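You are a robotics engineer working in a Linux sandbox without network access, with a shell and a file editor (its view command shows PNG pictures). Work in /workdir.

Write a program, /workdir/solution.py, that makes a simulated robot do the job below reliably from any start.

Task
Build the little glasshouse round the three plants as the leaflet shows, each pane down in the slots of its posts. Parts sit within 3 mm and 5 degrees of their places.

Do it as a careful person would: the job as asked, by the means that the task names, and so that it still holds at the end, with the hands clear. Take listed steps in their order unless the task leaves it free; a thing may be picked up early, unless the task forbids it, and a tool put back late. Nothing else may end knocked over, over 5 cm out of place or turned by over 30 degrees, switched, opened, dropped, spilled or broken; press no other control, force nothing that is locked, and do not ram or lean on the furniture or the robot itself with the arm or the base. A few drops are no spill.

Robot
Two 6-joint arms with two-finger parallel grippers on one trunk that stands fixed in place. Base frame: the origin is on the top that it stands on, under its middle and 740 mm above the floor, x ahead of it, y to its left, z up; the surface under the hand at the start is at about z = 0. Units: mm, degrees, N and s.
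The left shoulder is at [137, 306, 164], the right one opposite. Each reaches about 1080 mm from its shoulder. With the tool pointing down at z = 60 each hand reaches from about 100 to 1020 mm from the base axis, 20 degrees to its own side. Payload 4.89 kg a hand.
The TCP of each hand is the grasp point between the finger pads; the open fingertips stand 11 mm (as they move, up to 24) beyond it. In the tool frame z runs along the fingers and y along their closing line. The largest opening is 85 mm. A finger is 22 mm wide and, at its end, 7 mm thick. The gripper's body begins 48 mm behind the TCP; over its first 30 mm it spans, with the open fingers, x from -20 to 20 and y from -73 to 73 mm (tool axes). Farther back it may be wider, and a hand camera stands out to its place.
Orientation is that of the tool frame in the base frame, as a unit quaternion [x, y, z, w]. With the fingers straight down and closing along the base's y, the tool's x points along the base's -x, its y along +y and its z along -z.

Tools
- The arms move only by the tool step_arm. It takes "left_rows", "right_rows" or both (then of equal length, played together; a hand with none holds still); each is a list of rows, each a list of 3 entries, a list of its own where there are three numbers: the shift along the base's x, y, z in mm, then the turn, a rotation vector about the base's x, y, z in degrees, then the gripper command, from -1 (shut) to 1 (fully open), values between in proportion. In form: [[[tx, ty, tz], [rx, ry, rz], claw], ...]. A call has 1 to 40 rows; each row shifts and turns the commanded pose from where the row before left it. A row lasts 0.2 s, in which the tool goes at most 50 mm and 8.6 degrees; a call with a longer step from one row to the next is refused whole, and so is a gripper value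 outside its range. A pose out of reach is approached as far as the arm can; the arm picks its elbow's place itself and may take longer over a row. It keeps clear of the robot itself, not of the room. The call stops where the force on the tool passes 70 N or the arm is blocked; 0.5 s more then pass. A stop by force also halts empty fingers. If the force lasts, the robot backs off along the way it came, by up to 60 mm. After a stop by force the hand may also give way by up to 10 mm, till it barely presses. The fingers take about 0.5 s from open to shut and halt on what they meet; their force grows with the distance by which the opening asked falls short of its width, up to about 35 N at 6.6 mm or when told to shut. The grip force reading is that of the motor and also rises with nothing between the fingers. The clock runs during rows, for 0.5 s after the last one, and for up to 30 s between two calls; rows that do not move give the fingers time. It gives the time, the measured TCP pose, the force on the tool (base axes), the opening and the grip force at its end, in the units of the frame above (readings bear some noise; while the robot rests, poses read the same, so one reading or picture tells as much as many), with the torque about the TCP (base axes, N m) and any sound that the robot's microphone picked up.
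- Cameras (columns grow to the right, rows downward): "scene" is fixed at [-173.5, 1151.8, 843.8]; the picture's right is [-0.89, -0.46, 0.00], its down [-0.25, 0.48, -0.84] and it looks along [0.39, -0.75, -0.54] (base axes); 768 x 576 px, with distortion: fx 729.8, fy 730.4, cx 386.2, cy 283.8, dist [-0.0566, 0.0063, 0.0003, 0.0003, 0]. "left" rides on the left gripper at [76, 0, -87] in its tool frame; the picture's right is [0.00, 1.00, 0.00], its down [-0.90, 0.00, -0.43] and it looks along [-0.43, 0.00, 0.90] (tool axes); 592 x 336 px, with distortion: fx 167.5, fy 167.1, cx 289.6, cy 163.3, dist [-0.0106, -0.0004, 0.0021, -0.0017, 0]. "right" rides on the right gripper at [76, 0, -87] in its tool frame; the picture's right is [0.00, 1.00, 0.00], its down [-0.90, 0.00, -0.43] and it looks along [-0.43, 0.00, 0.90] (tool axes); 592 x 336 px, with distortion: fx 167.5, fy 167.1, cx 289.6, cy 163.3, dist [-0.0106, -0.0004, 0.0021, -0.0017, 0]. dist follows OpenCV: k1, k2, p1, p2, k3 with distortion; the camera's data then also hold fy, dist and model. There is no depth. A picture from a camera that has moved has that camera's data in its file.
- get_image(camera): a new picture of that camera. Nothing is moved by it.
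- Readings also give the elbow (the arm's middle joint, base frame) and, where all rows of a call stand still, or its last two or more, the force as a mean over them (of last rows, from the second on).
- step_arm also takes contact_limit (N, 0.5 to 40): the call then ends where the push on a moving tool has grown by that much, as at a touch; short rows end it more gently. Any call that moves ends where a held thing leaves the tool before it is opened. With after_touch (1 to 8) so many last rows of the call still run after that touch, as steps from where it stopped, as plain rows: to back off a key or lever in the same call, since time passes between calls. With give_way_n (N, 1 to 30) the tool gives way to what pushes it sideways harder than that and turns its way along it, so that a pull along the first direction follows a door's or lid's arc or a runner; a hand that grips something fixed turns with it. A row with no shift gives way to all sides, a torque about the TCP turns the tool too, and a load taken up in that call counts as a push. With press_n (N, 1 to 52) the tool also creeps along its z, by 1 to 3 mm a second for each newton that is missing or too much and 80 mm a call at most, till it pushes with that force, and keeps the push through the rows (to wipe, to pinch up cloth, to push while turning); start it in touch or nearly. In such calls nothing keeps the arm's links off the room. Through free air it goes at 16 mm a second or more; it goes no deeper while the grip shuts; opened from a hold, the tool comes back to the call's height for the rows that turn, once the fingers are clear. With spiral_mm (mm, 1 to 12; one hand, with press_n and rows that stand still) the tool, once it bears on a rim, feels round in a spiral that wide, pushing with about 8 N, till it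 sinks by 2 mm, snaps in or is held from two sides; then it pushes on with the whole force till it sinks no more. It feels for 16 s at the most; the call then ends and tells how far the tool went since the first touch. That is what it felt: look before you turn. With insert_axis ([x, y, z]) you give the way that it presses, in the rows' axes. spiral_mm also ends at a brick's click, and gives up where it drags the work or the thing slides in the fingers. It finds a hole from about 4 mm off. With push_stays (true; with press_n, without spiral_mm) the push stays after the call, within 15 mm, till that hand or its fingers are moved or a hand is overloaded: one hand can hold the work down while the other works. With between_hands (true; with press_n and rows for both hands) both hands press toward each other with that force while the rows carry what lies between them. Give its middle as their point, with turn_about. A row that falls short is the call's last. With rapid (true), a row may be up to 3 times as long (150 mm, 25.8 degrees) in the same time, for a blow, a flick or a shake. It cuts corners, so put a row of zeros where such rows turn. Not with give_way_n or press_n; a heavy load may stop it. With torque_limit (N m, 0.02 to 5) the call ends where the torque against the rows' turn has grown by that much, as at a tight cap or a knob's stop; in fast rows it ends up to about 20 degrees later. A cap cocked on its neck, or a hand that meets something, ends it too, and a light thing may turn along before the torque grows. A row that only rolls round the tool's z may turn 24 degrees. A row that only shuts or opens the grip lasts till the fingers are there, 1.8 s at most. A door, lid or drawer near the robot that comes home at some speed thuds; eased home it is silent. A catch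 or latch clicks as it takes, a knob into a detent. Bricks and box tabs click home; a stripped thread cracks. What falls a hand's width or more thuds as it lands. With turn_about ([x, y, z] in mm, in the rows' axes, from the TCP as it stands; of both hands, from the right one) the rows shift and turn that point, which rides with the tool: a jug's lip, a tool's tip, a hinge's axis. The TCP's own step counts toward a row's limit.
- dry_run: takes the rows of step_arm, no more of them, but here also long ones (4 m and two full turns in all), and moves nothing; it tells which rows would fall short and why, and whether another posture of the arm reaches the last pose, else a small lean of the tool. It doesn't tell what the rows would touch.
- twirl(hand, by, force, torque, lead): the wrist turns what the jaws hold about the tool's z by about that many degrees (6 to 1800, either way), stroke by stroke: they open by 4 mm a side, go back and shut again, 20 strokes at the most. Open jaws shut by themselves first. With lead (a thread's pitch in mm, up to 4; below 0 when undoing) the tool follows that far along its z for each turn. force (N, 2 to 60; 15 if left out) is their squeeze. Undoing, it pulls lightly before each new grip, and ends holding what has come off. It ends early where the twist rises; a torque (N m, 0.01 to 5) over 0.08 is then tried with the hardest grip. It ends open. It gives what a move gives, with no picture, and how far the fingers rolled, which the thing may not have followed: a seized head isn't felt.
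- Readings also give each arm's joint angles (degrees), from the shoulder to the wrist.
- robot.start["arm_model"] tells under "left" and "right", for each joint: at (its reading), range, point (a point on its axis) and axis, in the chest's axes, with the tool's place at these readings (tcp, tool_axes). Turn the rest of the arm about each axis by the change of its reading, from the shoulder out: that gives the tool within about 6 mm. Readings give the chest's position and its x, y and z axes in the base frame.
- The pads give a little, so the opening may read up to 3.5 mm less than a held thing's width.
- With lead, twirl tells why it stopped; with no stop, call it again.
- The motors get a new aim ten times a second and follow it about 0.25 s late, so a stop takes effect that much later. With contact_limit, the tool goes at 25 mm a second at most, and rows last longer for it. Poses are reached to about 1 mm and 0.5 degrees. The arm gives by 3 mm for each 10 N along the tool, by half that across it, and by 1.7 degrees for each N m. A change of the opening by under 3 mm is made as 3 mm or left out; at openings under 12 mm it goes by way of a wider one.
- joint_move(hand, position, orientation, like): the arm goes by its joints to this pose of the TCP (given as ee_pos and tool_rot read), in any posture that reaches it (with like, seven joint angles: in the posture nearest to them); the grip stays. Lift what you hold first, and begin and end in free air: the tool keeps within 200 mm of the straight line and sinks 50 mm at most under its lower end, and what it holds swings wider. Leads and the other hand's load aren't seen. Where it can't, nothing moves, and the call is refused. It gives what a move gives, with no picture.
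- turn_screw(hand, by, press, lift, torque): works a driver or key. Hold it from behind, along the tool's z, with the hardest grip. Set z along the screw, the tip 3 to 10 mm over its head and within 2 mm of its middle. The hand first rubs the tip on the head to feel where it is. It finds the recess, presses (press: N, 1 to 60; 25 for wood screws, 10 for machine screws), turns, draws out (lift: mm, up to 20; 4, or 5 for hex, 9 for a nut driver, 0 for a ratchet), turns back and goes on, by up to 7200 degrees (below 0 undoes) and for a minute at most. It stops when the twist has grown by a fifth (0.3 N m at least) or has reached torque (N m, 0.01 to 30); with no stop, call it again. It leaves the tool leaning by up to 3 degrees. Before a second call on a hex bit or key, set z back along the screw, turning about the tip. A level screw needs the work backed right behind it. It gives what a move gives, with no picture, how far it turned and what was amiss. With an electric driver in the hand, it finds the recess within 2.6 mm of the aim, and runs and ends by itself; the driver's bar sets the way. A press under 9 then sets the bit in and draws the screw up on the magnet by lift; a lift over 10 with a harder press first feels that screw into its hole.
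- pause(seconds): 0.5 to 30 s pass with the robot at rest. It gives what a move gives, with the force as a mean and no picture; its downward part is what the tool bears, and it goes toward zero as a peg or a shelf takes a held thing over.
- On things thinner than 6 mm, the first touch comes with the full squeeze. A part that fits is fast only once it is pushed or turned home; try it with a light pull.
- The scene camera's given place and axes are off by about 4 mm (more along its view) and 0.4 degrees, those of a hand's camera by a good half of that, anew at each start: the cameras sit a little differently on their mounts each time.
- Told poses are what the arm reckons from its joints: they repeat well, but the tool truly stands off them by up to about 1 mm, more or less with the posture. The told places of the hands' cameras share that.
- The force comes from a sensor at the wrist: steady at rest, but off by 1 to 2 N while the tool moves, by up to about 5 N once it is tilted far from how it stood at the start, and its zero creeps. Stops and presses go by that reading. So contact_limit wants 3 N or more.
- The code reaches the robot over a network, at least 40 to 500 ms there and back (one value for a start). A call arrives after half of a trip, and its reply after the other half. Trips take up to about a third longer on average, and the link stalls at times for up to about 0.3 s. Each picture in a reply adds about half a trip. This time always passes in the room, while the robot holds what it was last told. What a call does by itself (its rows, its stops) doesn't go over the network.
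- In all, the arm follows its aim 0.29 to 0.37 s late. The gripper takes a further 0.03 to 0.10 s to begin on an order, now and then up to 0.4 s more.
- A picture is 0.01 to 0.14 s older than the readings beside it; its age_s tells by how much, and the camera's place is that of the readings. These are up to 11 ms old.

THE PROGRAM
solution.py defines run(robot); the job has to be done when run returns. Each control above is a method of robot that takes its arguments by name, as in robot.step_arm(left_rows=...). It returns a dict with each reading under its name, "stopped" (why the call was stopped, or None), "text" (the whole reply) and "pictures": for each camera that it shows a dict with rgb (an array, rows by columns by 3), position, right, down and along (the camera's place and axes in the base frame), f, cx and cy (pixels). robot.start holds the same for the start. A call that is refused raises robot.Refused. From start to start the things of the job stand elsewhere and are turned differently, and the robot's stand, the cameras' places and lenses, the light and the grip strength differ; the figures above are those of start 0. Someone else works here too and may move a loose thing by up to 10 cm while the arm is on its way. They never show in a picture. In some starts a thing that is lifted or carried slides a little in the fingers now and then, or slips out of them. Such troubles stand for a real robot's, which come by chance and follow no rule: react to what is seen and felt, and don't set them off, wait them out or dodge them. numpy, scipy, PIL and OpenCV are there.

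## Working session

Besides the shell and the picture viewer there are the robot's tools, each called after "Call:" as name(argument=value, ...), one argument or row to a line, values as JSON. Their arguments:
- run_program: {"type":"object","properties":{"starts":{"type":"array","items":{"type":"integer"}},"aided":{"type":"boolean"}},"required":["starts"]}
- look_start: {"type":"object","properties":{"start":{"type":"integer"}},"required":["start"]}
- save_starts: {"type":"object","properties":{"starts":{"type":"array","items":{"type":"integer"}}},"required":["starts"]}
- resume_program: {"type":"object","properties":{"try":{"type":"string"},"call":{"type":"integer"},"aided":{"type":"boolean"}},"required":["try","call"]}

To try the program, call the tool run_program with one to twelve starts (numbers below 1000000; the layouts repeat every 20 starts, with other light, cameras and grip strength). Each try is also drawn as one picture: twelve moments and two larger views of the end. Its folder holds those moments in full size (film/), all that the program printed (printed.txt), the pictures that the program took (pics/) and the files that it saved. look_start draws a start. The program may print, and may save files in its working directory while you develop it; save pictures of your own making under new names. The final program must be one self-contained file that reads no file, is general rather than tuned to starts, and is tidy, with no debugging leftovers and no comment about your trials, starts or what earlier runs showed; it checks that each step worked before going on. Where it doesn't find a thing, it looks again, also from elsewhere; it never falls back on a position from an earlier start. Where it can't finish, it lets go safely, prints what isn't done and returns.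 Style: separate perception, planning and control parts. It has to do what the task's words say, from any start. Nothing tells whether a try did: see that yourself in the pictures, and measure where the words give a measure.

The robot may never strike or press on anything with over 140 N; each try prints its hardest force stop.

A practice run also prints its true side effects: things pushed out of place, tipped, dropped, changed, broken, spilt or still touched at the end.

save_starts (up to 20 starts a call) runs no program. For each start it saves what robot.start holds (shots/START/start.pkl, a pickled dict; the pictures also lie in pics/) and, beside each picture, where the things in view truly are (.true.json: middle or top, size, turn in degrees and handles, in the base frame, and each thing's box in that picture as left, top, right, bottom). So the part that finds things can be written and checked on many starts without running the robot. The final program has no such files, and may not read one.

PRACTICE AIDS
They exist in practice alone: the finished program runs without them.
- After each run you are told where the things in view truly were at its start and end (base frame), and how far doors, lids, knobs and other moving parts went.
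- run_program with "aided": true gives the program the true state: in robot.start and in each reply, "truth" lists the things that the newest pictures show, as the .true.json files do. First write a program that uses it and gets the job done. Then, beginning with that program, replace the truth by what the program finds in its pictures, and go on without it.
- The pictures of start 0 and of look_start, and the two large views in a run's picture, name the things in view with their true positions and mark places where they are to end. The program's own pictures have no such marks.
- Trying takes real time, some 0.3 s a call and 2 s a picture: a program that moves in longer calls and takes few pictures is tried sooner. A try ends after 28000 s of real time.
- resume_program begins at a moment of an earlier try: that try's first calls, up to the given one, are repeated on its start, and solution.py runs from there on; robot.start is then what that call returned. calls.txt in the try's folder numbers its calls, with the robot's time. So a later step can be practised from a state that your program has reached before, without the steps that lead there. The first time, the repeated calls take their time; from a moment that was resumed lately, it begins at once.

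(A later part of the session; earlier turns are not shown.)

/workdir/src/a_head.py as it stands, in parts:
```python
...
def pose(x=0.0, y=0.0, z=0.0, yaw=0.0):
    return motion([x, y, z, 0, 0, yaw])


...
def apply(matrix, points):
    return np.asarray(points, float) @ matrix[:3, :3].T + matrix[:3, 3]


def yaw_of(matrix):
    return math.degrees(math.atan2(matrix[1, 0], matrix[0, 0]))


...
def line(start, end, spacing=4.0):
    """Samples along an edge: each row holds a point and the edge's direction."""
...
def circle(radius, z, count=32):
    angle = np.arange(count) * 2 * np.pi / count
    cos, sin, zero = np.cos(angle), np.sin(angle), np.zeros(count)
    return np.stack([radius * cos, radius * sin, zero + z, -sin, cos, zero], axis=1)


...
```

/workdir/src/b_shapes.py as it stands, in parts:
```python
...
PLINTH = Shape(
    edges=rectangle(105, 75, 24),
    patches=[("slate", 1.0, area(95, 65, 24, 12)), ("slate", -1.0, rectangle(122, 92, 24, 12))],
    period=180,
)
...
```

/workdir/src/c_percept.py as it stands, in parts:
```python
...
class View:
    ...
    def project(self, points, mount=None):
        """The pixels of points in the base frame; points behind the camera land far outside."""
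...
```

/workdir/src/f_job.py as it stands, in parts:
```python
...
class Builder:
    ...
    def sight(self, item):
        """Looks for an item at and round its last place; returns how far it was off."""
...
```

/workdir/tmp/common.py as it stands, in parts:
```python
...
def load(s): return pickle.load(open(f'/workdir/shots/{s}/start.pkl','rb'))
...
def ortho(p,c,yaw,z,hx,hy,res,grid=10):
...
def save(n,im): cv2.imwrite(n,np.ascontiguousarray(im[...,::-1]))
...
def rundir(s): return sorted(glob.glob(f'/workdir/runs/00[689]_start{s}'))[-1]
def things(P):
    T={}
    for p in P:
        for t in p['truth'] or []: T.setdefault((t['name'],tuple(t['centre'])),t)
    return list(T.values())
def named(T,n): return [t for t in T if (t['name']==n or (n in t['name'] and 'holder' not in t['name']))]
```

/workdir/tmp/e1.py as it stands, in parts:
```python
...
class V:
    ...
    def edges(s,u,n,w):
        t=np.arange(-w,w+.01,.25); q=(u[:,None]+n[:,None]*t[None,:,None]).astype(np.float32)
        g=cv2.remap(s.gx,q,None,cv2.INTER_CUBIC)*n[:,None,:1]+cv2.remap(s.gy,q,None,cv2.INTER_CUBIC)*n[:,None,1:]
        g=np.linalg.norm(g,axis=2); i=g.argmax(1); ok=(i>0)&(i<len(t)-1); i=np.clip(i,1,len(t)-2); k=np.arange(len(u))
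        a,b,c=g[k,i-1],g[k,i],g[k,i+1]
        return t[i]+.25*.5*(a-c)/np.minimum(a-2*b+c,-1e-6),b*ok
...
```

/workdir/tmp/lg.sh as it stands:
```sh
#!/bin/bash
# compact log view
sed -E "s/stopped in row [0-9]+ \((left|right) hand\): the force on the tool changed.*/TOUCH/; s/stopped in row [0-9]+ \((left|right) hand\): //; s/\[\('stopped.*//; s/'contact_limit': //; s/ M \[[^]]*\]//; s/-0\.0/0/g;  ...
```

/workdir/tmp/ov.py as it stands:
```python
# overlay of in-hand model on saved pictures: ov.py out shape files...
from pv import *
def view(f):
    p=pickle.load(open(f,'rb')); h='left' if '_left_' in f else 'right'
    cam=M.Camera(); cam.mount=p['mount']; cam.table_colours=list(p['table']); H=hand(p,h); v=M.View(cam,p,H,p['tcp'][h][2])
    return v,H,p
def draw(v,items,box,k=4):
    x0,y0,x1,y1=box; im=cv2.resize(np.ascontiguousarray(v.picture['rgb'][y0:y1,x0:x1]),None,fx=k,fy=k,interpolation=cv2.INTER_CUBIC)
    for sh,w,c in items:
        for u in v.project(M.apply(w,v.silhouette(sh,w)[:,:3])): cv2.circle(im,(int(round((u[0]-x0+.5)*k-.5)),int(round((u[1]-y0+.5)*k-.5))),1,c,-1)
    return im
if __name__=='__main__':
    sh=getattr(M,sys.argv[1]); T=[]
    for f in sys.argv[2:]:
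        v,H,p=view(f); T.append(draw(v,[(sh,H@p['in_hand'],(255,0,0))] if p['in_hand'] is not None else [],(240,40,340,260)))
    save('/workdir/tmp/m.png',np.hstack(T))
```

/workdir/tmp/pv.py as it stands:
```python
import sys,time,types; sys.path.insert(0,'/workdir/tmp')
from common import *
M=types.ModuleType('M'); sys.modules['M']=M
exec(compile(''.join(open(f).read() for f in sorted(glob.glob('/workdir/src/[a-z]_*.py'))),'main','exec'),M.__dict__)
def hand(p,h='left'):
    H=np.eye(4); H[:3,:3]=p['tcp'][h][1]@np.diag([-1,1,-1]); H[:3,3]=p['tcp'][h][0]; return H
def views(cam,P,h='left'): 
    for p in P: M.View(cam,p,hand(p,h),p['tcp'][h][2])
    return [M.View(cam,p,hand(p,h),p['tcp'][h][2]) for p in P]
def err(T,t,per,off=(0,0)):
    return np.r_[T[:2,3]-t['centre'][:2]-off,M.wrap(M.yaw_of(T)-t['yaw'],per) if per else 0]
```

```bash
cd /workdir; tmp/lg.sh 015_start50 130 | head -150
```

```text
  cal left [1.1 2.3 1.2 0.2 -0.1 -0.1] plinth [235.2 10] -172 err [4.2 -5.0 0]
  survey [('roof' [486.0 -260]) ('eaves ' [216.0 -222.0]) ('white ' [484.0 -96.0]) ('yellow' [388.0 132.0]) ('blue p' [386.0 -58.0
STEP 0 white pot left t 47.4
  sight moved 8.1 err [-6.7 0.9 0]
  sight moved 1.6 err [-5.3 1.8 0]
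  fit grip agree 0.40 [0.1 -0.7 0 0 0 0]
  fit held agree 0.19 [0 -0.4 0 0 0 0]
  AIM white pot err [7.7 -4.1 -1.4] 0 tilt 1 in_hand [0.1 -0.7 -42.0 0 0 0]
    call l t 97.0 {7} [287.3 18.3 66.8] F [-0.2 0.3 1.0] gap 43.7 TOUCH
  fit held agree 0.19 [0 -0.5 0 0 0 0]
  AIM white pot err [8.0 -3.9 -0.7] 0 tilt 0 in_hand [0.1 -0.7 -42.0 0 0 0]
    call l t 107.7 {7} [286.6 17.5 66.5] F [-0.4 0.5 0.7] gap 43.7 TOUCH
  fit held agree 0.19 [0 -0.4 0 0 0 0]
  AIM white pot err [8.1 -4.1 -1.0] 0 tilt 0 in_hand [0.1 -0.7 -42.0 0 0 0]
    call l t 118.4 {7} [287.3 18.0 66.6] F [-0.1 0.5 0.6] gap 43.7 TOUCH
  fit held agree 0.24 [0 -0.4 0 0 0 0]
  AIM white pot err [8.3 -3.6 -0.8] 0 tilt 0 in_hand [0.1 -0.7 -42.0 0 0 0]
    call l t 129.0 {7} [285.5 17.5 66.4] F [0.3 0.5 1.1] gap 43.7 TOUCH
  fit held agree 0.25 [0 -0.2 0 0 0 0]
  AIM white pot err [8.0 -3.6 -0.8] 0 tilt 0 in_hand [0.1 -0.7 -42.0 0 0 0]
    call l t 139.6 {7} [286.1 19.3 66.6] F [0 0.5 1.0] gap 43.7 TOUCH
  fit held agree 0.15 [0 -0.3 0 0 0 0]
  AIM white pot err [8.3 -4.1 -1.1] 0 tilt 0 in_hand [0.1 -0.7 -42.0 0 0 0]
    call l t 150.3 {7} [286.3 16.3 66.7] F [0.5 0 0.8] gap 43.7 TOUCH
  fit held agree 0.25 [0 -0.3 0 0 0 0]
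  AIM white pot err [8.0 -3.8 -0.3] 0 tilt 0 in_hand [0.1 -0.7 -42.0 0 0 0]
    call l t 157.5 {7} [289.7 18.1 66.3] F [0.5 0.4 0.9] gap 43.7 TOUCH
  fit held agree 0.20 [0 -0.2 0 0 0 0]
  AIM white pot err [8.4 -3.4 -0.9] 0 tilt 0 in_hand [0.1 -0.7 -42.0 0 0 0]
    call l t 164.6 {7} [284.1 17.4 66.5] F [-0.3 0.5 0.9] gap 43.7 TOUCH
  fit held agree 0.19 [0 -0.4 0 0 0 0]
  AIM white pot err [7.8 -3.7 -0.2] 0 tilt 0 in_hand [0.1 -0.7 -42.0 0 0 0]
    call l t 175.3 {7} [287.2 20.7 66.4] F [0.4 -0.1 1.0] gap 43.7 TOUCH
  fit held agree 0.24 [0 -0.4 0 0 0 0]
  AIM white pot err [7.4 -3.5 -0.6] 0 tilt 1 in_hand [0.1 -0.7 -42.0 0 0 0]
    call l t 183.5 {7} [287.2 15.4 66.5] F [0.1 -0.2 1.0] gap 43.7 TOUCH
  SETBACK the white pot does not go into its seat
  AIM white pot err [9.5 2.2 -0.9] 0 tilt 0 in_hand [0.1 -0.7 -42.0 0 0 0]
    call l t 199.9 {7} [484.5 -87.0 42.4] F [0.4 0.3 0.8] gap 43.7 TOUCH
    call l t 201.2 {5} [484.2 -86.8 42.4] F [0.2 0.5 0.7] gap 43.7 TOUCH
STEP 0 white pot left t 203.8
  plinth x True [10.5 -7.3 0] err [-7.2 0.8 0]
  sight moved 5.5 err [-7.3 -0.6 0]
  sight moved 1.8 err [-5.5 -0.4 0]
  fit grip agree 0.26 [0.8 -1.1 0 0 0 0]
  fit held agree 0.10 [0 0 0 0 0 0]
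  AIM white pot err [-3.0 2.3 -0.3] 0 tilt 1 in_hand [0 0 -42.0 0 0 0]
    call l t 243.2 {7} [276.6 21.7 52.8] F [2.6 -1.2 -0.1] gap 43.1 TOUCH
    call l t 244.8 {'press_n': 14} [277.7 21.4 47.9] F [3.1 -2.4 13.5] gap 43.1  
    call l t 246.1 {7} [277.4 21.3 47.8] F [3.6 -1.7 0] gap 42.8 TOUCH
  plinth done True [-1.3 7.2 -0.1] err [-4.9 -6.1 -0.1]
  fit done agree 0.94 [-0.3 -0.7 0 0 0 0]
  DONE white pot true [0.4 -0.8 0] 0 tilt 0
STEP 1 yellow pot left t 252.5
  sight moved 10.0 err [4.8 -5.1 0]
  sight moved 1.0 err [3.8 -5.2 0]
  fit grip agree 0.15 [0.7 -0.9 0 0 0 0]
  fit held agree 0.10 [0 -0.1 0 0 0 0]
  AIM yellow pot err [-0.6 -4.7 -0.5] 0 tilt 0 in_hand [0 0 -42.0 0 0 0]
    call l t 290.3 {7} [226.4 9.2 66.3] F [0.3 0.3 1.2] gap 43.1 TOUCH
  fit held agree 0.15 [0 -0.1 0 0 0 0]
  AIM yellow pot err [-1.0 -5.2 0.2] 0 tilt 0 in_hand [0 0 -42.0 0 0 0]
    call l t 301.3 {7} [226.3 9.1 66.2] F [0.3 0.3 0.6] gap 43.1 TOUCH
  fit held agree 0.10 [0 -0.1 0 0 0 0]
  AIM yellow pot err [-1.3 -4.3 -0.8] 0 tilt 1 in_hand [0 0 -42.0 0 0 0]
    call l t 312.1 {7} [227.2 10.2 65.4] F [0.5 0.3 0.8] gap 43.1 TOUCH
  fit held agree 0.10 [0 -0.1 0 0 0 0]
  AIM yellow pot err [-1.1 -4.8 -0.5] 0 tilt 1 in_hand [0 0 -42.0 0 0 0]
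    call l t 322.6 {7} [224.9 9.6 66.2] F [0.2 0.1 0.4] gap 43.1 TOUCH
  fit held agree 0.05 [0 -0.1 0 0 0 0]
  AIM yellow pot err [-1.4 -4.6 -0.5] 0 tilt 1 in_hand [0 0 -42.0 0 0 0]
    call l t 333.2 {7} [226.3 9.8 65.5] F [0 0.6 0.7] gap 43.1 TOUCH
  fit held agree 0.05 [0 -0.1 0 0 0 0]
  AIM yellow pot err [-1.3 -4.9 0.1] 0 tilt 1 in_hand [0 0 -42.0 0 0 0]
    call l t 344.2 {7} [226.5 7.8 66.2] F [-0.3 0.4 1.2] gap 43.1 TOUCH
  fit held agree 0.15 [0 -0.1 0 0 0 0]
  AIM yellow pot err [-1.6 -5.2 -1.1] 0 tilt 1 in_hand [0 0 -42.0 0 0 0]
    call l t 355.2 {7} [228.4 9.6 66.0] F [-0.1 0.4 0.7] gap 43.1 TOUCH
  fit held agree 0.05 [0 -0.1 0 0 0 0]
  AIM yellow pot err [-0.7 -5.0 -0.7] 0 tilt 1 in_hand [0 0 -42.0 0 0 0]
    call l t 365.9 {7} [223.6 9.0 66.0] F [0.3 0 1.1] gap 42.8 TOUCH
  fit held agree 0.15 [0 -0.1 0 0 0 0]
  AIM yellow pot err [-1.5 -5.1 -0.5] 0 tilt 1 in_hand [0 0 -42.0 0 0 0]
    call l t 378.6 {7} [226.7 12.4 48.3] F [-0.1 0.2 0.9] gap 42.8 TOUCH
  plinth done True [0.2 0.3 0] err [-5.1 -6.4 -0.1]
  fit done agree 0.53 [-0.5 0.8 0 0 0 0]
  DONE yellow pot true [0.1 1.0 0] 0 tilt 0
STEP 2 blue pot left t 385.0
  sight moved 5.6 err [-5.6 -5.4 0]
  sight moved 1.2 err [-5.3 -4.2 0]
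  fit grip agree 0.35 [-0.1 -2.4 0 0 0 0]
  fit held agree 0.10 [0 0 0 0 0 0]
  AIM blue pot err [-1.0 -3.4 -3.8] 0 tilt 0 in_hand [-0.1 -2.4 -42.0 0 0 0]
    call l t 420.4 {7} [174.6 4.9 56.0] F [0.2 -0.1 -0.8] gap 43.1 TOUCH
    call l t 422.1 {'press_n': 14} [174.7 5.1 51.3] F [-1.4 6.3 12.7] gap 43.1  
    call l t 423.2 {7} [174.6 5.1 51.3] F [1.0 3.0 1.4] gap 43.1 TOUCH
  plinth done True [0.2 -0.2 0] err [-5.2 -6.2 -0.1]
  fit done agree 0.94 [0.3 0.6 0 0 0 0]
  DONE blue pot true [0.6 0.7 0] 0 tilt 0
STEP 3 corner post left t 430.0
  sight moved 12.6 err [-3.3 5.0 0.4]
  sight moved 1.5 err [-2.4 4.1 0.6]
  fit held agree 0.37 [0 -0.4 -12.4 0 0 0]
  fit held agree 0.59 [1.5 0 0 0 0 0]
  plinth held False [0 0 0] err [-5.2 -6.2 -0.1]
  AIM corner post err [8.1 -4.6 12.2] -0.1 tilt 1 in_hand [1.5 -0.4 -113.4 0 0 0]
    call l t 467.1 {8.0} [302.9 77.0 125.2] F [0.1 0 0.9] gap 20.1 TOUCH
    call l t 468.8 {'press_n': 16.0} [303.4 77.0 125.0] F [0.3 2.4 15.6] gap 20.1  
    call l t 470.1 {8.0} [303.5 76.9 125.0] F [0.1 0.3 1.1] gap 20.1 TOUCH
  plinth done True [-0.3 -9.3 0.1] err [-6.2 3.1 0.1]
  fit done agree 0.40 [1.6 -0.3 12.6 0 0 0.1]
  plinth done True [1.7 3.1 0] err [-7.5 -0.2 0]
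  fit done agree 0.42 [0.9 -0.9 11.7 0 0 0.6]
  plinth done True [-1.6 -3.3 0.1] err [-6.4 3.3 0.1]
  fit done agree 0.33 [0.3 1.7 -0.6 0 0 0.4]
  DONE corner post true [4.6 7.7 18.0] 0.0 tilt 0
STEP 4 corner post left t 484.3
  sight moved 12.1 err [-3.3 5.0 -0.2]
  sight moved 1.5 err [-2.4 5.1 0.3]
  fit held agree 0.40 [0 -0.6 0.6 0 0 0]
  fit held agree 0.91 [1.6 0 0 0 0 0]
  plinth held True [-0.1 -0.4 -0.2] err [-6.4 3.7 -0.1]
  AIM corner post err [-1.3 -4.0 -1.2] -0.4 tilt 1 in_hand [1.6 -0.6 -100.4 0 0 0]
    call l t 520.7 {8.0} [133.4 62.0 125.2] F [0.5 -0.3 0.3] gap 20.1 TOUCH
  fit held agree 0.42 [0 -0.2 -0.7 0 0 0]
  fit held agree 1.00 [-0.9 0 0 0 0 0]
  plinth held True [-0.1 -0.4 0] err [-6.3 4.1 -0.2]
  AIM corner post err [-0.5 -3.7 -0.2] 0.0 tilt 0 in_hand [0.7 -0.8 -101.1 0 0 0]
    call l t 532.3 {8.0} [135.0 62.4 123.6] F [1.5 -0.4 -0.3] gap 20.1 TOUCH
  fit held agree 0.42 [0 -0.3 0.7 0 0 -0.1]
  fit held agree 0.94 [0.2 0 0 0 0 0]
  plinth held True [-0.1 0.5 0.1] err [-6.2 3.7 0]
  AIM corner post err [-0.6 -2.7 -0.8] 0.2 tilt 0 in_hand [0.9 -1.1 -100.4 0 0 -0.1]
    call l t 543.5 {8.0} [134.2 61.6 125.3] F [0.3 -0.5 0.7] gap 20.1 TOUCH
  fit held agree 0.44 [0 0.2 -0.2 0 0 -0.1]
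  fit held agree 1.00 [-0.6 0 0 0 0 0]
  plinth held True [0 -0.7 -0.1] err [-6.3 4.3 -0.2]
  AIM corner post err [-0.7 -4.0 -1.0] 0.2 tilt 1 in_hand [0.2 -0.9 -100.6 0 0 -0.2]
    call l t 555.0 {8.0} [135.3 63.0 123.3] F [2.3 -0.4 1.1] gap 20.1 TOUCH
  fit held agree 0.40 [0 -0.2 -0.6 0 0 -0.1]
  fit held agree 1.00 [-0.1 0 0 0 0 0]
  plinth held True [0 0.3 0] err [-6.3 4.0 -0.2]
  AIM corner post err [-0.3 -3.6 -1.0] 0.3 tilt 1 in_hand [0.1 -1.1 -101.2 0 0 -0.3]
    call l t 567.9 {8.0} [136.6 62.5 108.6] F [1.2 -0.6 1.2] gap 20.1 TOUCH
  plinth done True [-0.1 1.3 0.2] err [-6.0 2.8 0.1]
  fit done agree 1.00 [-0.9 -1.0 0 0 0 -0.3]
  DONE corner post true [0.1 -0.4 0] 0.0 tilt 0
STEP 5 corner post left t 574.5
  sight moved 9.0 err [4.4 -6.0 0.3]
  sight moved 0.9 err [4.0 -5.3 0.2]
```

View /workdir/runs/015_start50/film.png

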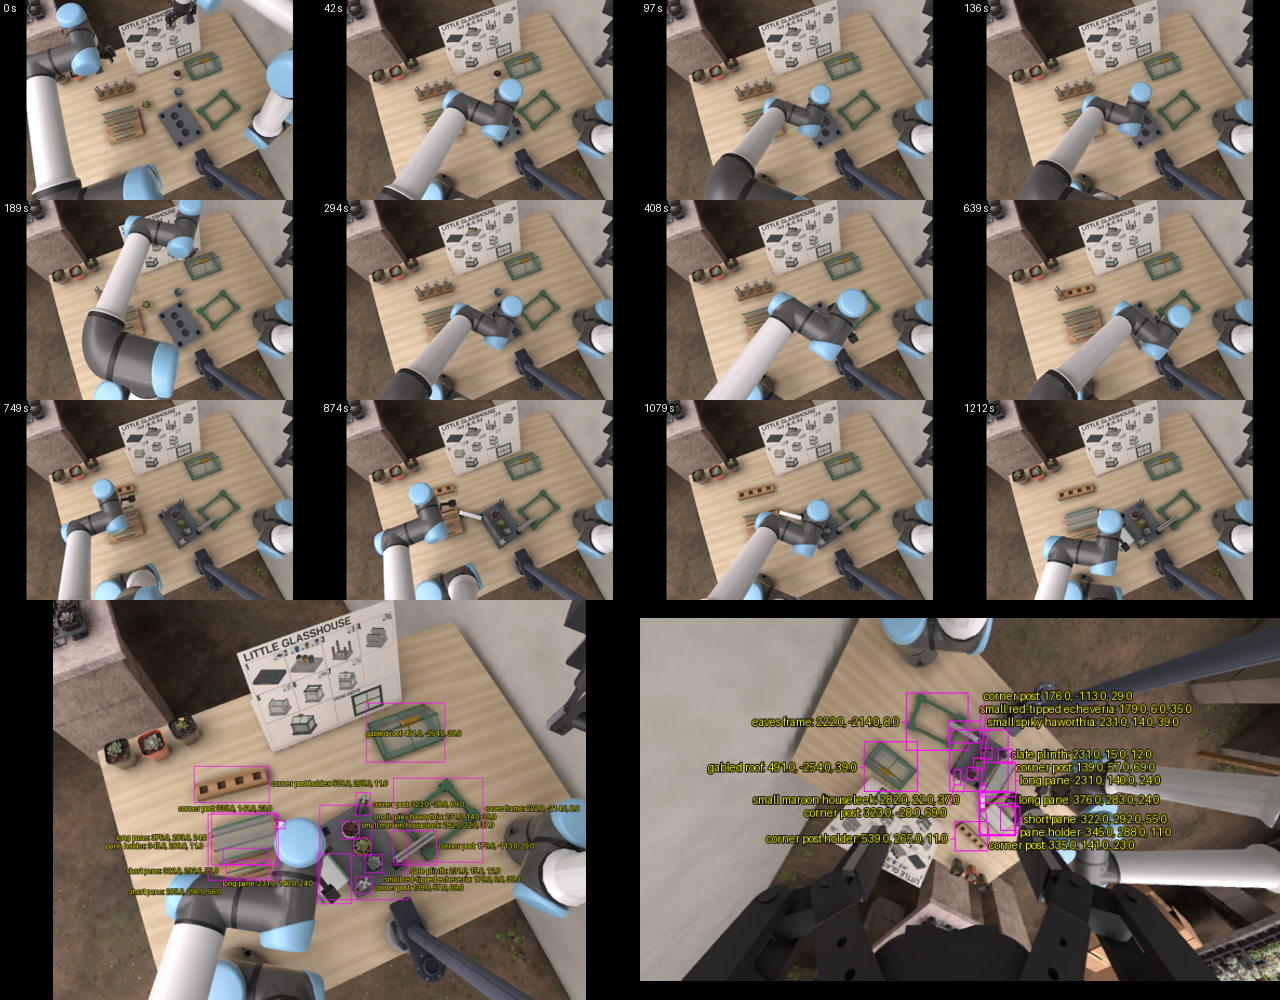

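```bash
cd /workdir/tmp && grep -h " cal " ../runs/01[345]*/log.txt | cut -c1-150; head -3 ../runs/015_start50/log.txt | cut -c1-300; cat > t12.py <<'EOF'
from ov import *
d='/workdir/runs/015_start50'
fs=sorted(glob.glob(d+'/x*cal.pkl')); print(fs)
p1=pk(d+'/x*sight.pkl'); T=[]
for f in fs:
    v,H,p=view(f); t=named(p['truth'],'plinth')[0]; print(np.round(H[:3,3]),round(M.yaw_of(H)))
    a=draw(v,[(M.PLINTH,M.pose(*t['centre'][:2],0,t['yaw']),(0,255,0))],(140,0,440,260),2)
    v.camera.mount=p1['mount']
    for u in v.project(M.apply(p1['plinth'],M.PLINTH.edges[:,:3])): cv2.circle(a,(int((u[0]-140+.5)*2),int((u[1]+.5)*2)),1,(255,0,0),-1)
    T.append(a)
save('m.png',np.hstack(T))
EOF
python t12.py
```

```text
  cal left [-0.4, -0.9, -2.2, 0.1, 0.1, -0.1] plinth [213.0, 101.1] -67 err [0.0, 0.1, 0.0]
  cal left [-1.1, 0.8, 1.8, -0.2, 0.0, -0.1] plinth [346.0, 49.8] -90 err [-1.0, -0.2, -0.0]
  cal left [-1.8, 0.4, -0.8, 0.2, -0.2, -0.0] plinth [351.5, 4.6] -94 err [0.5, -0.4, 0.1]
  cal left [0.9, -1.7, 1.3, -0.2, -0.3, -0.4] plinth [274.3, -60.4] -124 err [0.3, -0.4, 0.0]
  cal left [0.3, -1.3, 1.2, -0.1, -0.2, -0.2] plinth [274.3, -60.3] -124 err [0.3, -0.3, 0.2]
  cal left [1.3, -2.2, -3.3, 0.1, -0.1, 0.2] plinth [271.8, 69.6] -98 err [-1.2, -0.4, -0.1]
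  cal left [2.1, 1.1, -1.7, 0.1, -0.2, 0.1] plinth [252.0, -40.6] -90 err [0.0, 0.4, -0.1]
  cal left [1.1, 2.3, 1.2, 0.2, -0.1, -0.1] plinth [235.2, 10.0] -172 err [4.2, -5.0, 0.0]
  cal left [-1.0, -2.0, 3.2, 0.2, -0.4, 0.0] plinth [347.7, 6.8] -95 err [-0.3, -0.2, -0.2]
  cal left [0.7, -2.6, 0.5, -0.1, 0.2, 0.1] plinth [279.8, -1.1] 172 err [-0.2, -0.1, -0.3]
  cal left [-1.4, -1.5, -1.1, 0.1, -0.0, 0.0] plinth [352.3, 6.5] 79 err [0.3, -0.5, -0.4]
  cal left [-1.3, 0.2, 1.8, 0.1, -0.4, 0.2] plinth [320.0, 113.2] 86 err [-0.0, 0.2, 0.6]
  cal right [-0.3, -0.5, 4.6, -0.0, -0.2, 0.2] plinth [319.7, 113.5] 86 err [-0.3, 0.5, 0.5]
  cal left [0.9, -0.3, -4.7, 0.1, -0.1, 0.2] plinth [239.1, 91.4] 61 err [1.1, -0.6, 0.4]
  cal left [-2.7, -1.7, 0.5, 0.1, -0.0, -0.1] plinth [192.8, 51.3] 80 err [-0.2, -0.7, -0.2]
  cal right [1.2, -1.3, 3.0, -0.2, -0.1, 0.1] plinth [193.2, 51.1] 80 err [0.2, -0.9, -0.3]
  cal left [3.3, 0.7, 0.0, -0.0, -0.0, 0.2] plinth [316.1, -69.1] 82 err [0.1, -0.1, 0.2]
  cal left [-3.2, -1.0, 0.3, 0.2, -0.1, 0.1] plinth [261.1, -124.1] -33 err [1.1, -1.1, -0.4]
  cal left [-1.3, 1.1, 0.4, -0.1, -0.2, -0.2] plinth [319.6, -43.8] -92 err [-0.4, 0.2, 0.4]
  cal right [-1.1, -0.6, 6.7, 0.2, -0.2, 0.2] plinth [320.3, -44.5] -91 err [0.3, -0.5, 0.5]
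  cal left [1.1, 2.3, 1.2, 0.2, -0.1, -0.1] plinth [235.2, 10.0] -172 err [4.2, -5.0, 0.0]
  survey [('roof', [486.0, -260.0]), ('eaves ', [216.0, -222.0]), ('white ', [484.0, -96.0]), ('yellow', [388.0, 132.0]), ('blue p', [386.0, -58.0]), ('long p', [400.0, 274.0]), ('long p', [360.0, 278.0]), ('short ', [280.0, 290.0]), ('short ', [320.0, 286.0]), ('corner', [526.0, 188.0]), ('corner',
STEP 0 white pot left t 47.4
['/workdir/runs/015_start50/x006_left_00cal.pkl', '/workdir/runs/015_start50/x007_left_00cal.pkl', '/workdir/runs/015_start50/x008_left_00cal.pkl', '/workdir/runs/015_start50/x009_left_00cal.pkl']
[195.  -0. 175.] -171
[208. 114. 175.] -81
[254.  10. 175.] 8
[ 242. -103.  175.] 99
```

View /workdir/tmp/m.png

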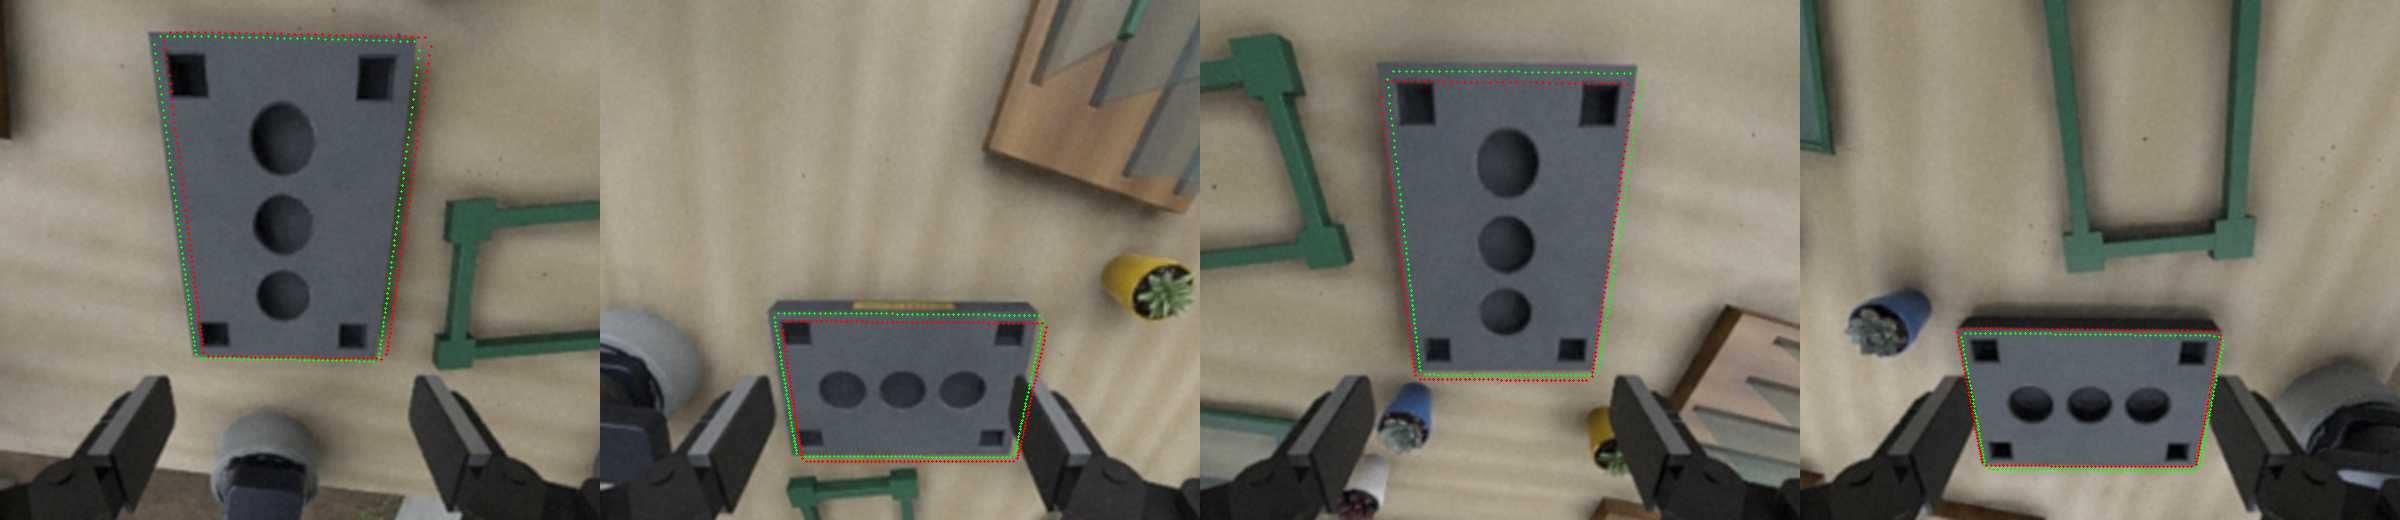

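```bash
cd /workdir && tmp/lg.sh 015_start52 150 | grep -A100 "STEP 9" ; echo; tmp/lg.sh 015_start54 200 | grep -A40 "STEP 9" | cut -c1-200; echo; tmp/lg.sh 015_start55 150 | tail -12
```

```text
STEP 9 short pane left t 501.6
  sight moved 2.8 err [-0.4 0 -0.7]
  sight moved 1.2 err [0.5 0.1 -0.4]
  fit grip agree 1.00 [0.3 0.6 0 0 0 -0.4]
  fit held agree 1.00 [0 -0.1 0 0 0 0.2]
  plinth held True [0.5 0.8 0.1] err [-0.7 0.1 -0.4]
  AIM short pane err [0.4 -0.8 -0.9] -0.1 tilt 1 in_hand [0.3 0.4 -90 0 0 -0.2]
    call l t 544.0 {5} [363.2 -12.9 164.3] F [-0.1 1.4 -0.6] gap 3.9  
    call l t 550.4 {5} [363.2 -12.9 114.3] F [0.4 1.3 0.8] gap 3.9 TOUCH
  plinth done True [-0.3 0 -0.1] err [-0.3 0.1 -0.5]
  fit done agree 0.51 [-0.3 0.5 -2.7 0 0 0.2]
  DONE short pane true [0.3 -1.1 0] 0.0 tilt 0
STEP 10 short pane left t 557.5
  sight moved 2.8 err [-0.5 -0.1 0.6]
  sight moved 1.0 err [0.2 -0.3 0.4]
  fit grip agree 1.00 [-0.3 0.4 0 0 0 -0.1]
  fit held agree 0.95 [0 0.2 0 0 0 0]
  plinth held True [0.4 0.2 0] err [-0.8 0 -0.5]
  AIM short pane err [-1.2 -1.5 -0.7] -0.2 tilt 0 in_hand [-0.3 0.6 -90 0 0 -0.2]
    call l t 602.5 {5} [194.4 11.5 164.4] F [0 1.5 -0.7] gap 3.9  
    call l t 608.7 {5} [194.3 11.6 114.2] F [0.2 1.2 1.0] gap 3.9 TOUCH
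  plinth done True [-0.4 0.1 0] err [-0.4 -0.2 -0.5]
  fit done agree 0.49 [-0.1 -0.8 -0.6 0 0 -0.3]
  DONE short pane true [-1.0 -1.0 0] 0.0 tilt 0
STEP 11 eaves frame left t 616.0
  sight moved 2.5 err [-0.2 -0.7 0.2]
  sight moved 1.1 err [0.4 0.2 0.2]
  fit grip agree 0.59 [-0.3 0.3 0 0 0 0.3]
  fit held agree 0.56 [2.9 1.2 -6.7 0 -17.7 0.1]
  AIM eaves frame err [-9.5 -1.8 -29.4] 2.3 tilt 18 in_hand [2.5 -53.6 -32.2 0.1 -17.7 0.4]
    call l t 660.3 {8.0} [299.2 50.3 165.5] F [6.3 0.6 -2.0] gap 12.3 TOUCH
  fit held agree 0.84 [7.4 -0.6 2.3 -2.2 -6.8 0.5]
  AIM eaves frame err [-0.3 -1.6 -12.2] -0.7 tilt 6 in_hand [8.9 -54.1 -27.7 -2.2 -24.4 0.6]
    call l t 673.3 {8.0} [291.9 50.2 161.0] F [-0.9 2.4 -0.3] gap 12.0 TOUCH
  fit held agree 0.92 [0.2 0.3 0.3 0.4 -0.1 -0.3]
  AIM eaves frame err [1.0 -2.1 -1.4] -0.5 tilt 1 in_hand [8.9 -53.8 -27.4 -1.7 -24.5 0.4]
    call l t 686.3 {8.0} [292.5 49.6 161.3] F [-0.3 1.3 -0.9] gap 12.0 TOUCH
  fit held agree 0.88 [-0.1 0.1 0.4 -0.6 -0.4 0.3]
  AIM eaves frame err [1.5 -2.2 -0.2] -1.2 tilt 0 in_hand [8.7 -53.7 -27.1 -2.4 -24.9 0.5]
    call l t 699.5 {8.0} [290.8 50 160.6] F [-0.7 2.6 -1.0] gap 12.0 TOUCH
  fit held agree 0.91 [0.5 -0.2 0.2 -0.1 -0.2 0]
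  AIM eaves frame err [1.6 -2.7 -1.7] -1.1 tilt 1 in_hand [9.0 -53.9 -26.7 -2.4 -25.1 0.5]
    call l t 712.6 {8.0} [291.8 51.7 160.5] F [-1.5 2.2 -0.5] gap 12.0 TOUCH
  fit held agree 0.91 [-0.1 0.1 -0.8 0.7 -0.4 -0.2]
  AIM eaves frame err [0.9 -2.2 -1.6] -0.5 tilt 2 in_hand [9.2 -53.9 -27.5 -1.7 -25.6 0.5]
    call l t 721.5 {8.0} [292.7 49.2 161.1] F [-1.0 2.5 -1.1] gap 12.0 TOUCH
  fit held agree 0.84 [-0.1 0.2 0.3 0 -0.1 -0.1]
  AIM eaves frame err [1.3 -2.8 -1.3] -1.0 tilt 1 in_hand [9.1 -53.7 -27.3 -1.8 -25.7 0.4]
    call l t 730.4 {8.0} [294.5 50 161.1] F [-0.5 2.1 -0.2] gap 12.0 TOUCH
  fit held agree 0.83 [-0.2 -0.1 0.3 -0.5 -0.1 0.1]
  AIM eaves frame err [1.0 -1.8 -1.4] -1.5 tilt 1 in_hand [8.8 -53.9 -27.1 -2.3 -25.8 0.4]
    call l t 743.7 {8.0} [290.1 50.8 157.4] F [-1.4 1.9 -0.2] gap 12.0 TOUCH
    call l t 745.5 {'press_n': 16.0} [288.1 51.1 157.3] F [-0.3 4.3 17.3] gap 12.0  
    call l t 746.9 {8.0} [286.9 51.3 157.0] F [0.1 1.9 0.1] gap 12.0 TOUCH
  fit done agree 0.71 [3.5 0.1 6.0 0 0 -0.8]
  fit done agree 0.63 [2.6 0.6 4.7 0 0 -0.3]
  fit done agree 0.60 [1.5 0.5 4.5 0 0 -0.2]
  DONE eaves frame true [2.7 2.4 0] -1.0 tilt 3
STEP 12 roof left t 760.4
  sight moved 2.9 err [-0.3 -0.2 0.5]
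  sight moved 0.7 err [0.3 0.1 0.5]
  fit grip agree 0.86 [-0.2 0.7 0 0 0 0.2]
  fit held agree 0.76 [-0.4 0.1 -0.3 0.3 0.8 0]
  AIM roof err [2.4 -1.3 -0.8] -0.8 tilt 1 in_hand [-0.6 0.8 -84.3 0.2 0.8 0.1]
    call l t 798.4 {8.0} [278.5 -1.0 227.7] F [-0.7 1.3 -2.3] gap 14.0 TOUCH
  fit held agree 0.65 [0.6 -0.1 -0.1 -0.5 -2.9 -0.3]
  AIM roof err [1.7 -1.1 -5.2] -0.1 tilt 4 in_hand [-0.1 0.7 -84.4 -0.2 -2.1 -0.1]
    call l t 810.3 {8.0} [283.1 -3.2 226.5] F [-0.5 0.5 -1.6] gap 14.0 TOUCH
  fit held agree 0.66 [1.0 1.3 -5.8 1.1 -2.5 -0.2]
  AIM roof err [4.8 -3.2 2.1] 0.1 tilt 3 in_hand [1.1 2.0 -90.2 0.9 -4.6 -0.3]
    call l t 823.2 {8.0} [287.2 -3.5 222.8] F [-1.2 1.2 -1.9] gap 14.0 TOUCH
  fit done agree 0.50 [-2.3 -0.6 4.1 0 0 -1.2]
  DONE roof true [-7.1 0 0] -1.0 tilt 2
END t 829.4 cpu 40 pictures 83

STEP 9 short pane left t 541.9
  sight moved 1.3 err [-3.7 -1.4 0.5]
  sight moved 1.3 err [-4.0 -2.2 0]
  fit grip agree 1.00 [0 0.1 0 0 0 0]
  fit held agree 0.70 [0 0 0 0 0 -0.1]
  plinth held True [0.4 0.1 0] err [-0.3 0.8 0.6]
  AIM short pane err [0.9 0.8 -0.1] 1.0 tilt 0 in_hand [0 0.1 -90 0 0 -0.1]
    call l t 582.4 {5} [312.6 29.0 165.1] F [-1.0 0.4 -0.3] gap 4.0  
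    call l t 588.8 {5} [312.4 28.8 113.7] F [-1.7 0.4 0.8] gap 4.0 TOUCH
  plinth done True [-0.4 -0.1 -0.1] err [-0.2 0.4 0.5]
  fit done agree 0.54 [0.8 0.6 -3.5 0 0 0.3]
  DONE short pane true [0.6 -0.6 0] 1.0 tilt 0
STEP 10 short pane left t 596.3
    dry 11 [('left hand would fall short' "row 6 7 (row 6: the arm would meet the robot's body; short by 123.0 mm and 0.0 degrees; another posture of the arm reaches the last pose)")]
    dry 14 [('left hand would fall short' "row 7 8 (row 7: the arm would meet the robot's body; short by 121.0 mm and 0.0 degrees; another posture of the arm reaches the last pose)")]
  CHANGE ARMS
  cal right [-0.3 -0.5 4.6 0 -0.2 0.2] plinth [319.7 113.5] 86 err [-0.3 0.5 0.5]
  plinth x True [-0.1 0 0] err [-0.3 0.5 0.6]
  sight moved 9.1 err [-3.8 -1.2 0]
  sight moved 2.0 err [-2.4 -1.9 0.5]
  fit grip agree 0.95 [-1.2 0.7 0 0 0 -0.3]
  fit held agree 0.90 [0 0 0 0 0 0]
  plinth held True [0.3 0.2 -0.2] err [-0.5 0.7 0.3]
  AIM short pane err [-0.8 -0.2 -1.5] 0.8 tilt 0 in_hand [-1.2 0.7 -90 0 0 -0.3]
    call r t 683.8 {5} [327.5 197.6 165.4] F [-0.7 -0.8 -0.6] gap 4.0  
    call r t 690.2 {5} [327.5 197.5 115.2] F [0 0 0.4] gap 4.0 TOUCH
  plinth done True [0.3 -0.2 0.1] err [-0.3 1.0 0.5]
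  fit done agree 0.49 [1.0 -0.5 -1.5 0 0 0.1]
  DONE short pane true [0.4 -0.3 0] 0.0 tilt 0
STEP 11 eaves frame right t 697.5
    call r t 701.4 {} [270.8 -120 262.8] F [-0.7 -0.7 -0.3] gap 85.2 the arm was blocked (forearm on something outside); the co [('the right forearm leant on something up to 148 N' '') ('hardest press
  SETBACK the right arm was stopped: the arm was blocked (forearm on something outside); the commanded pose is now the measured one
STEP 11 eaves frame right t 701.4
    call r t 702.9 {} [271.0 -120.3 262.9] F [0.2 -0.7 -0.4] gap 85.2 the arm was blocked (forearm on something outside); the com [('the right forearm leant on something up to 62 N' '') ('hardest pres
  SETBACK the right arm was stopped: the arm was blocked (forearm on something outside); the commanded pose is now the measured one
STEP 11 eaves frame right t 702.9
    call r t 704.3 {} [270.3 -120.4 263.2] F [0.1 0.2 -0.8] gap 85.2 the arm was blocked (forearm on something outside); the com [('the right forearm leant on something up to 61 N' '') ('hardest press
  SETBACK the right arm was stopped: the arm was blocked (forearm on something outside); the commanded pose is now the measured one
STEP 11 eaves frame right t 704.3
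    call r t 705.7 {} [270 -120.6 262.9] F [0.2 -0.2 -1.0] gap 85.2 the arm was blocked (forearm on something outside); the com [('the right forearm leant on something up to 76 N' '') ('hardest press 
  SETBACK the right arm was stopped: the arm was blocked (forearm on something outside); the commanded pose is now the measured one

  AIM white pot err [-0.9 0.9 -0.7] 0 tilt 0 in_hand [0.3 0.1 -42.0 0 0 0]
    call l t 92.8 {7} [214.0 46.1 48.2] F [0.7 -0.1 1.2] gap 43.1 TOUCH
  plinth done True [0.5 0.1 0] err [1.3 -0.2 0.4]
  fit done agree 0.97 [0.7 0.4 0 0 0 0]
  DONE white pot true [0.5 0 0] 0 tilt 0
STEP 1 yellow pot left t 100.2
  sight moved 0.9 err [0.1 0.8 0]
  sight moved 0.1 err [0.3 0.9 0]
  fit grip agree 0.56 [-0.3 -0.5 0 0 0 0]
    call l t 135.6 {} [474.4 293.6 265.1] F [1.0 -0.4 0.2] gap 38.7 the held thing left the tool; the commanded pose is now the 
  SETBACK the left arm was stopped: the held thing left the tool; the commanded pose is now the measured one
END t 161.9 cpu 12 pictures 24
```

View /workdir/runs/015_start54/film.png

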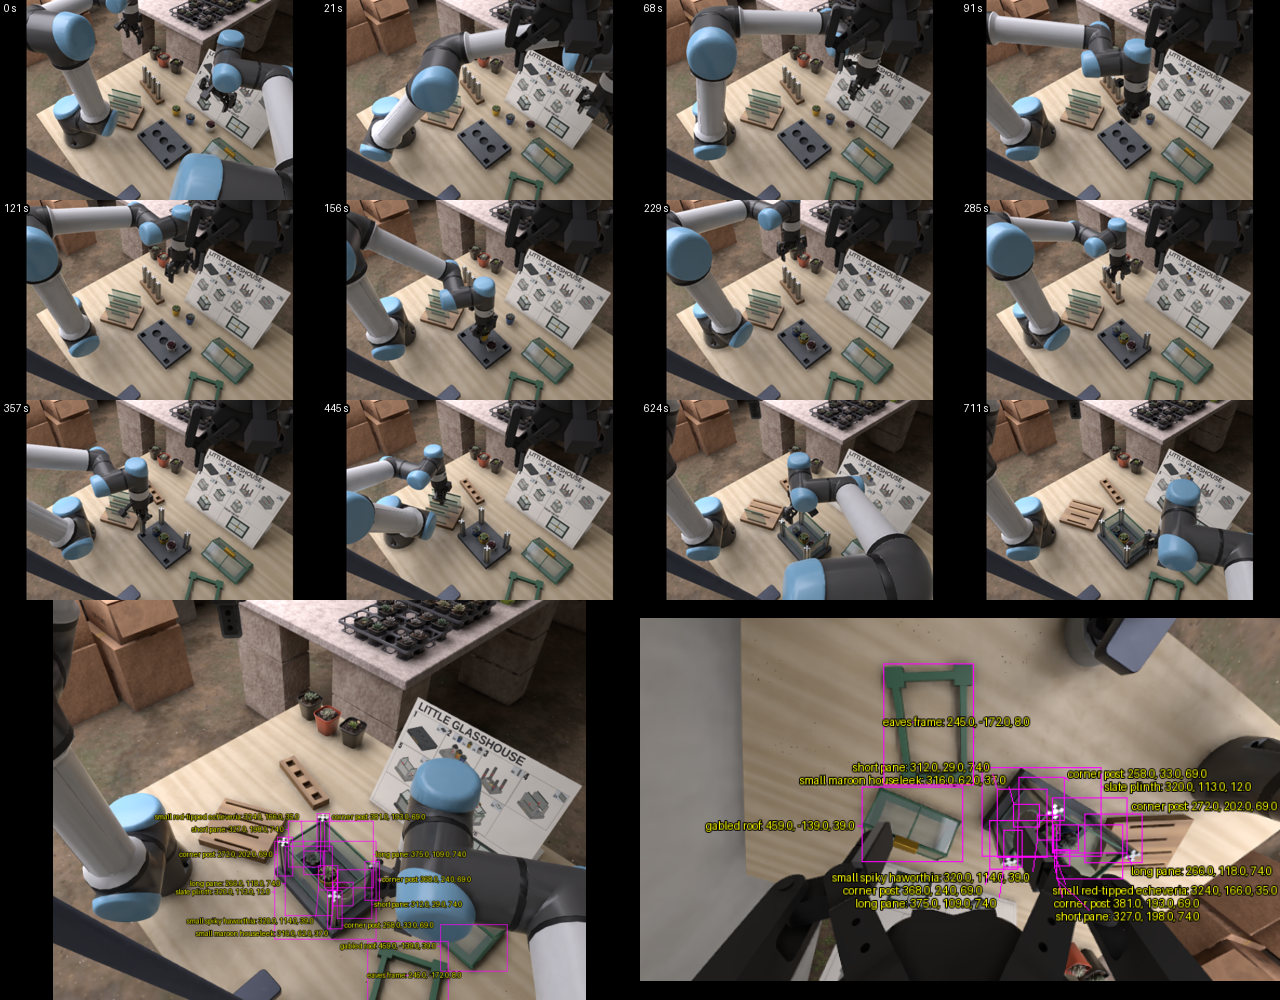

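```bash
cd /workdir && grep -n "blocked" runs/015_start54/log.txt | head -2 | cut -c1-600; tail -3 runs/015_start54/calls.txt | cut -c1-400; grep -E "STEP|CHANGE" runs/015_start56/log.txt runs/015_start59/log.txt | cut -d: -f2 | tr '\n' ';' | cut -c1-1200; python - <<'EOF'
import pickle,numpy as np
s=pickle.load(open('shots/0/start.pkl','rb'))
for k,v in s['arm_model']['right'].items() if isinstance(s['arm_model']['right'],dict) else enumerate(s['arm_model']['right']): print(k,v)
print(s['right_elbow'],s['right_joint angles'])
EOF
```

```text
135:    call r t 701.4 {} [270.8, -120.0, 262.8] F [-0.7, -0.7, -0.3] M [0.1, -0.09, 0.0] gap 85.2 stopped in row 12 (right hand): the arm was blocked (forearm on something outside); the co [('the right forearm leant on something, up to 148 N', ''), ('hardest press of base, trunk or arm so far', '132 N'), ('stops so far', 1), ('stopped in row 12 (right hand)', 'the arm was blocked (forearm on something outside); the commanded pose is now the measured one')]
136:  SETBACK the right arm was stopped: stopped in row 12 (right hand): the arm was blocked (forearm on something outside); the commanded pose is now the measured one
413 710.0 s step_arm
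414 710.1 s dry_run
415 711.4 s step_arm
STEP 0 white pot left t 49.1;STEP 1 yellow pot left t 104.3;STEP 2 blue pot left t 150.7;STEP 3 corner post left t 199.8;STEP 4 corner post left t 245.3;STEP 5 corner post left t 289.2;STEP 6 corner post left t 338.7;STEP 7 long pane left t 380.4;STEP 8 long pane left t 440.7;STEP 9 short pane left t 505.1;  CHANGE ARMS;STEP 10 short pane right t 607.7;STEP 11 eaves frame right t 666.0;  CHANGE ARMS;STEP 12 roof left t 731.5;STEP 0 white pot left t 49.0;STEP 1 yellow pot left t 114.0;  CHANGE ARMS;STEP 2 blue pot right t 203.4;STEP 3 corner post right t 246.0;STEP 4 corner post right t 292.6;STEP 5 corner post right t 334.3;STEP 6 corner post right t 379.8;STEP 7 long pane right t 420.9;STEP 8 long pane right t 475.9;STEP 9 short pane right t 531.9;STEP 10 short pane right t 613.2;STEP 10 short pane right t 621.8;STEP 11 eaves frame right t 672.1;  CHANGE ARMS;STEP 12 roof left t 732.5;
at [34.32, 14.28, 0.0, 83.93, 98.27, 90.0, 34.31]
range [[-170.0, 170.0], [-95.0, 112.0], [0.0, 0.0], [2.0, 164.0], [-66.0, 273.0], [-170.0, 170.0], [-175.0, 175.0]]
point [[60.0, -420.0, 0.0], [-17.8, -306.0, 0.0], [-17.8, -306.0, 0.0], [142.7, -355.1, 411.9], [463.1, -136.4, 355.9], [391.5, -31.5, 355.9], [474.2, 24.9, 256.0]]
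axis [[0.0, 0.0, 1.0], [-0.5638, 0.8259, 0.0], [0.0, 0.0, 0.0], [-0.5638, 0.8259, 0.0], [0.5638, -0.8259, 0.0], [-0.8259, -0.5638, -0.0009], [0.0008, 0.0005, -1.0]]
slides [False, False, False, False, False, False, False]
tcp [474.3, 25.0, 113.9]
tool_axes [[-1.0, -0.0001, -0.0008], [-0.0001, 1.0, 0.0005], [0.0008, 0.0005, -1.0]]
[143.0, -354.9, 576.0] [34.3, 14.3, 0.0, 83.9, 98.3, 90.0, 34.3]
```

```bash
cd /workdir/tmp && cat > t13.py <<'EOF'
from ov import *
import os
T=[]
for s in range(20,40):
    d=rundir(s); fs=sorted(glob.glob(d+'/*.pkl'))
    P=[pickle.load(open(f,'rb')) for f in fs[:8]]
    P=[p for p in P if isinstance(p,dict) and 'position' in p]
    p=min(P,key=lambda p:p['position'][1]+0.3*abs(p['position'][0]-300))
    im=ortho(p,(300,-600),90,0,150,130,1.0,grid=0)
    for y in range(-750,-450,50):
        x=int(y+750); cv2.line(im,(x,0),(x,14),(255,0,0),1); cv2.putText(im,'%d'%y,(x-16,26),0,0.35,(255,0,0),1)
    lf=named(things(P),'leaflet'); cv2.putText(im,'%d leaflet %s'%(s-20,lf[0]['centre'][:2] if lf else ''),(5,250),0,0.45,(255,0,0),1); T.append(im[:260,:300])
save('m.png',np.vstack([np.hstack(T[i:i+5]) for i in range(0,20,5)]))
EOF
python t13.py
```

```text
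(no output)
```

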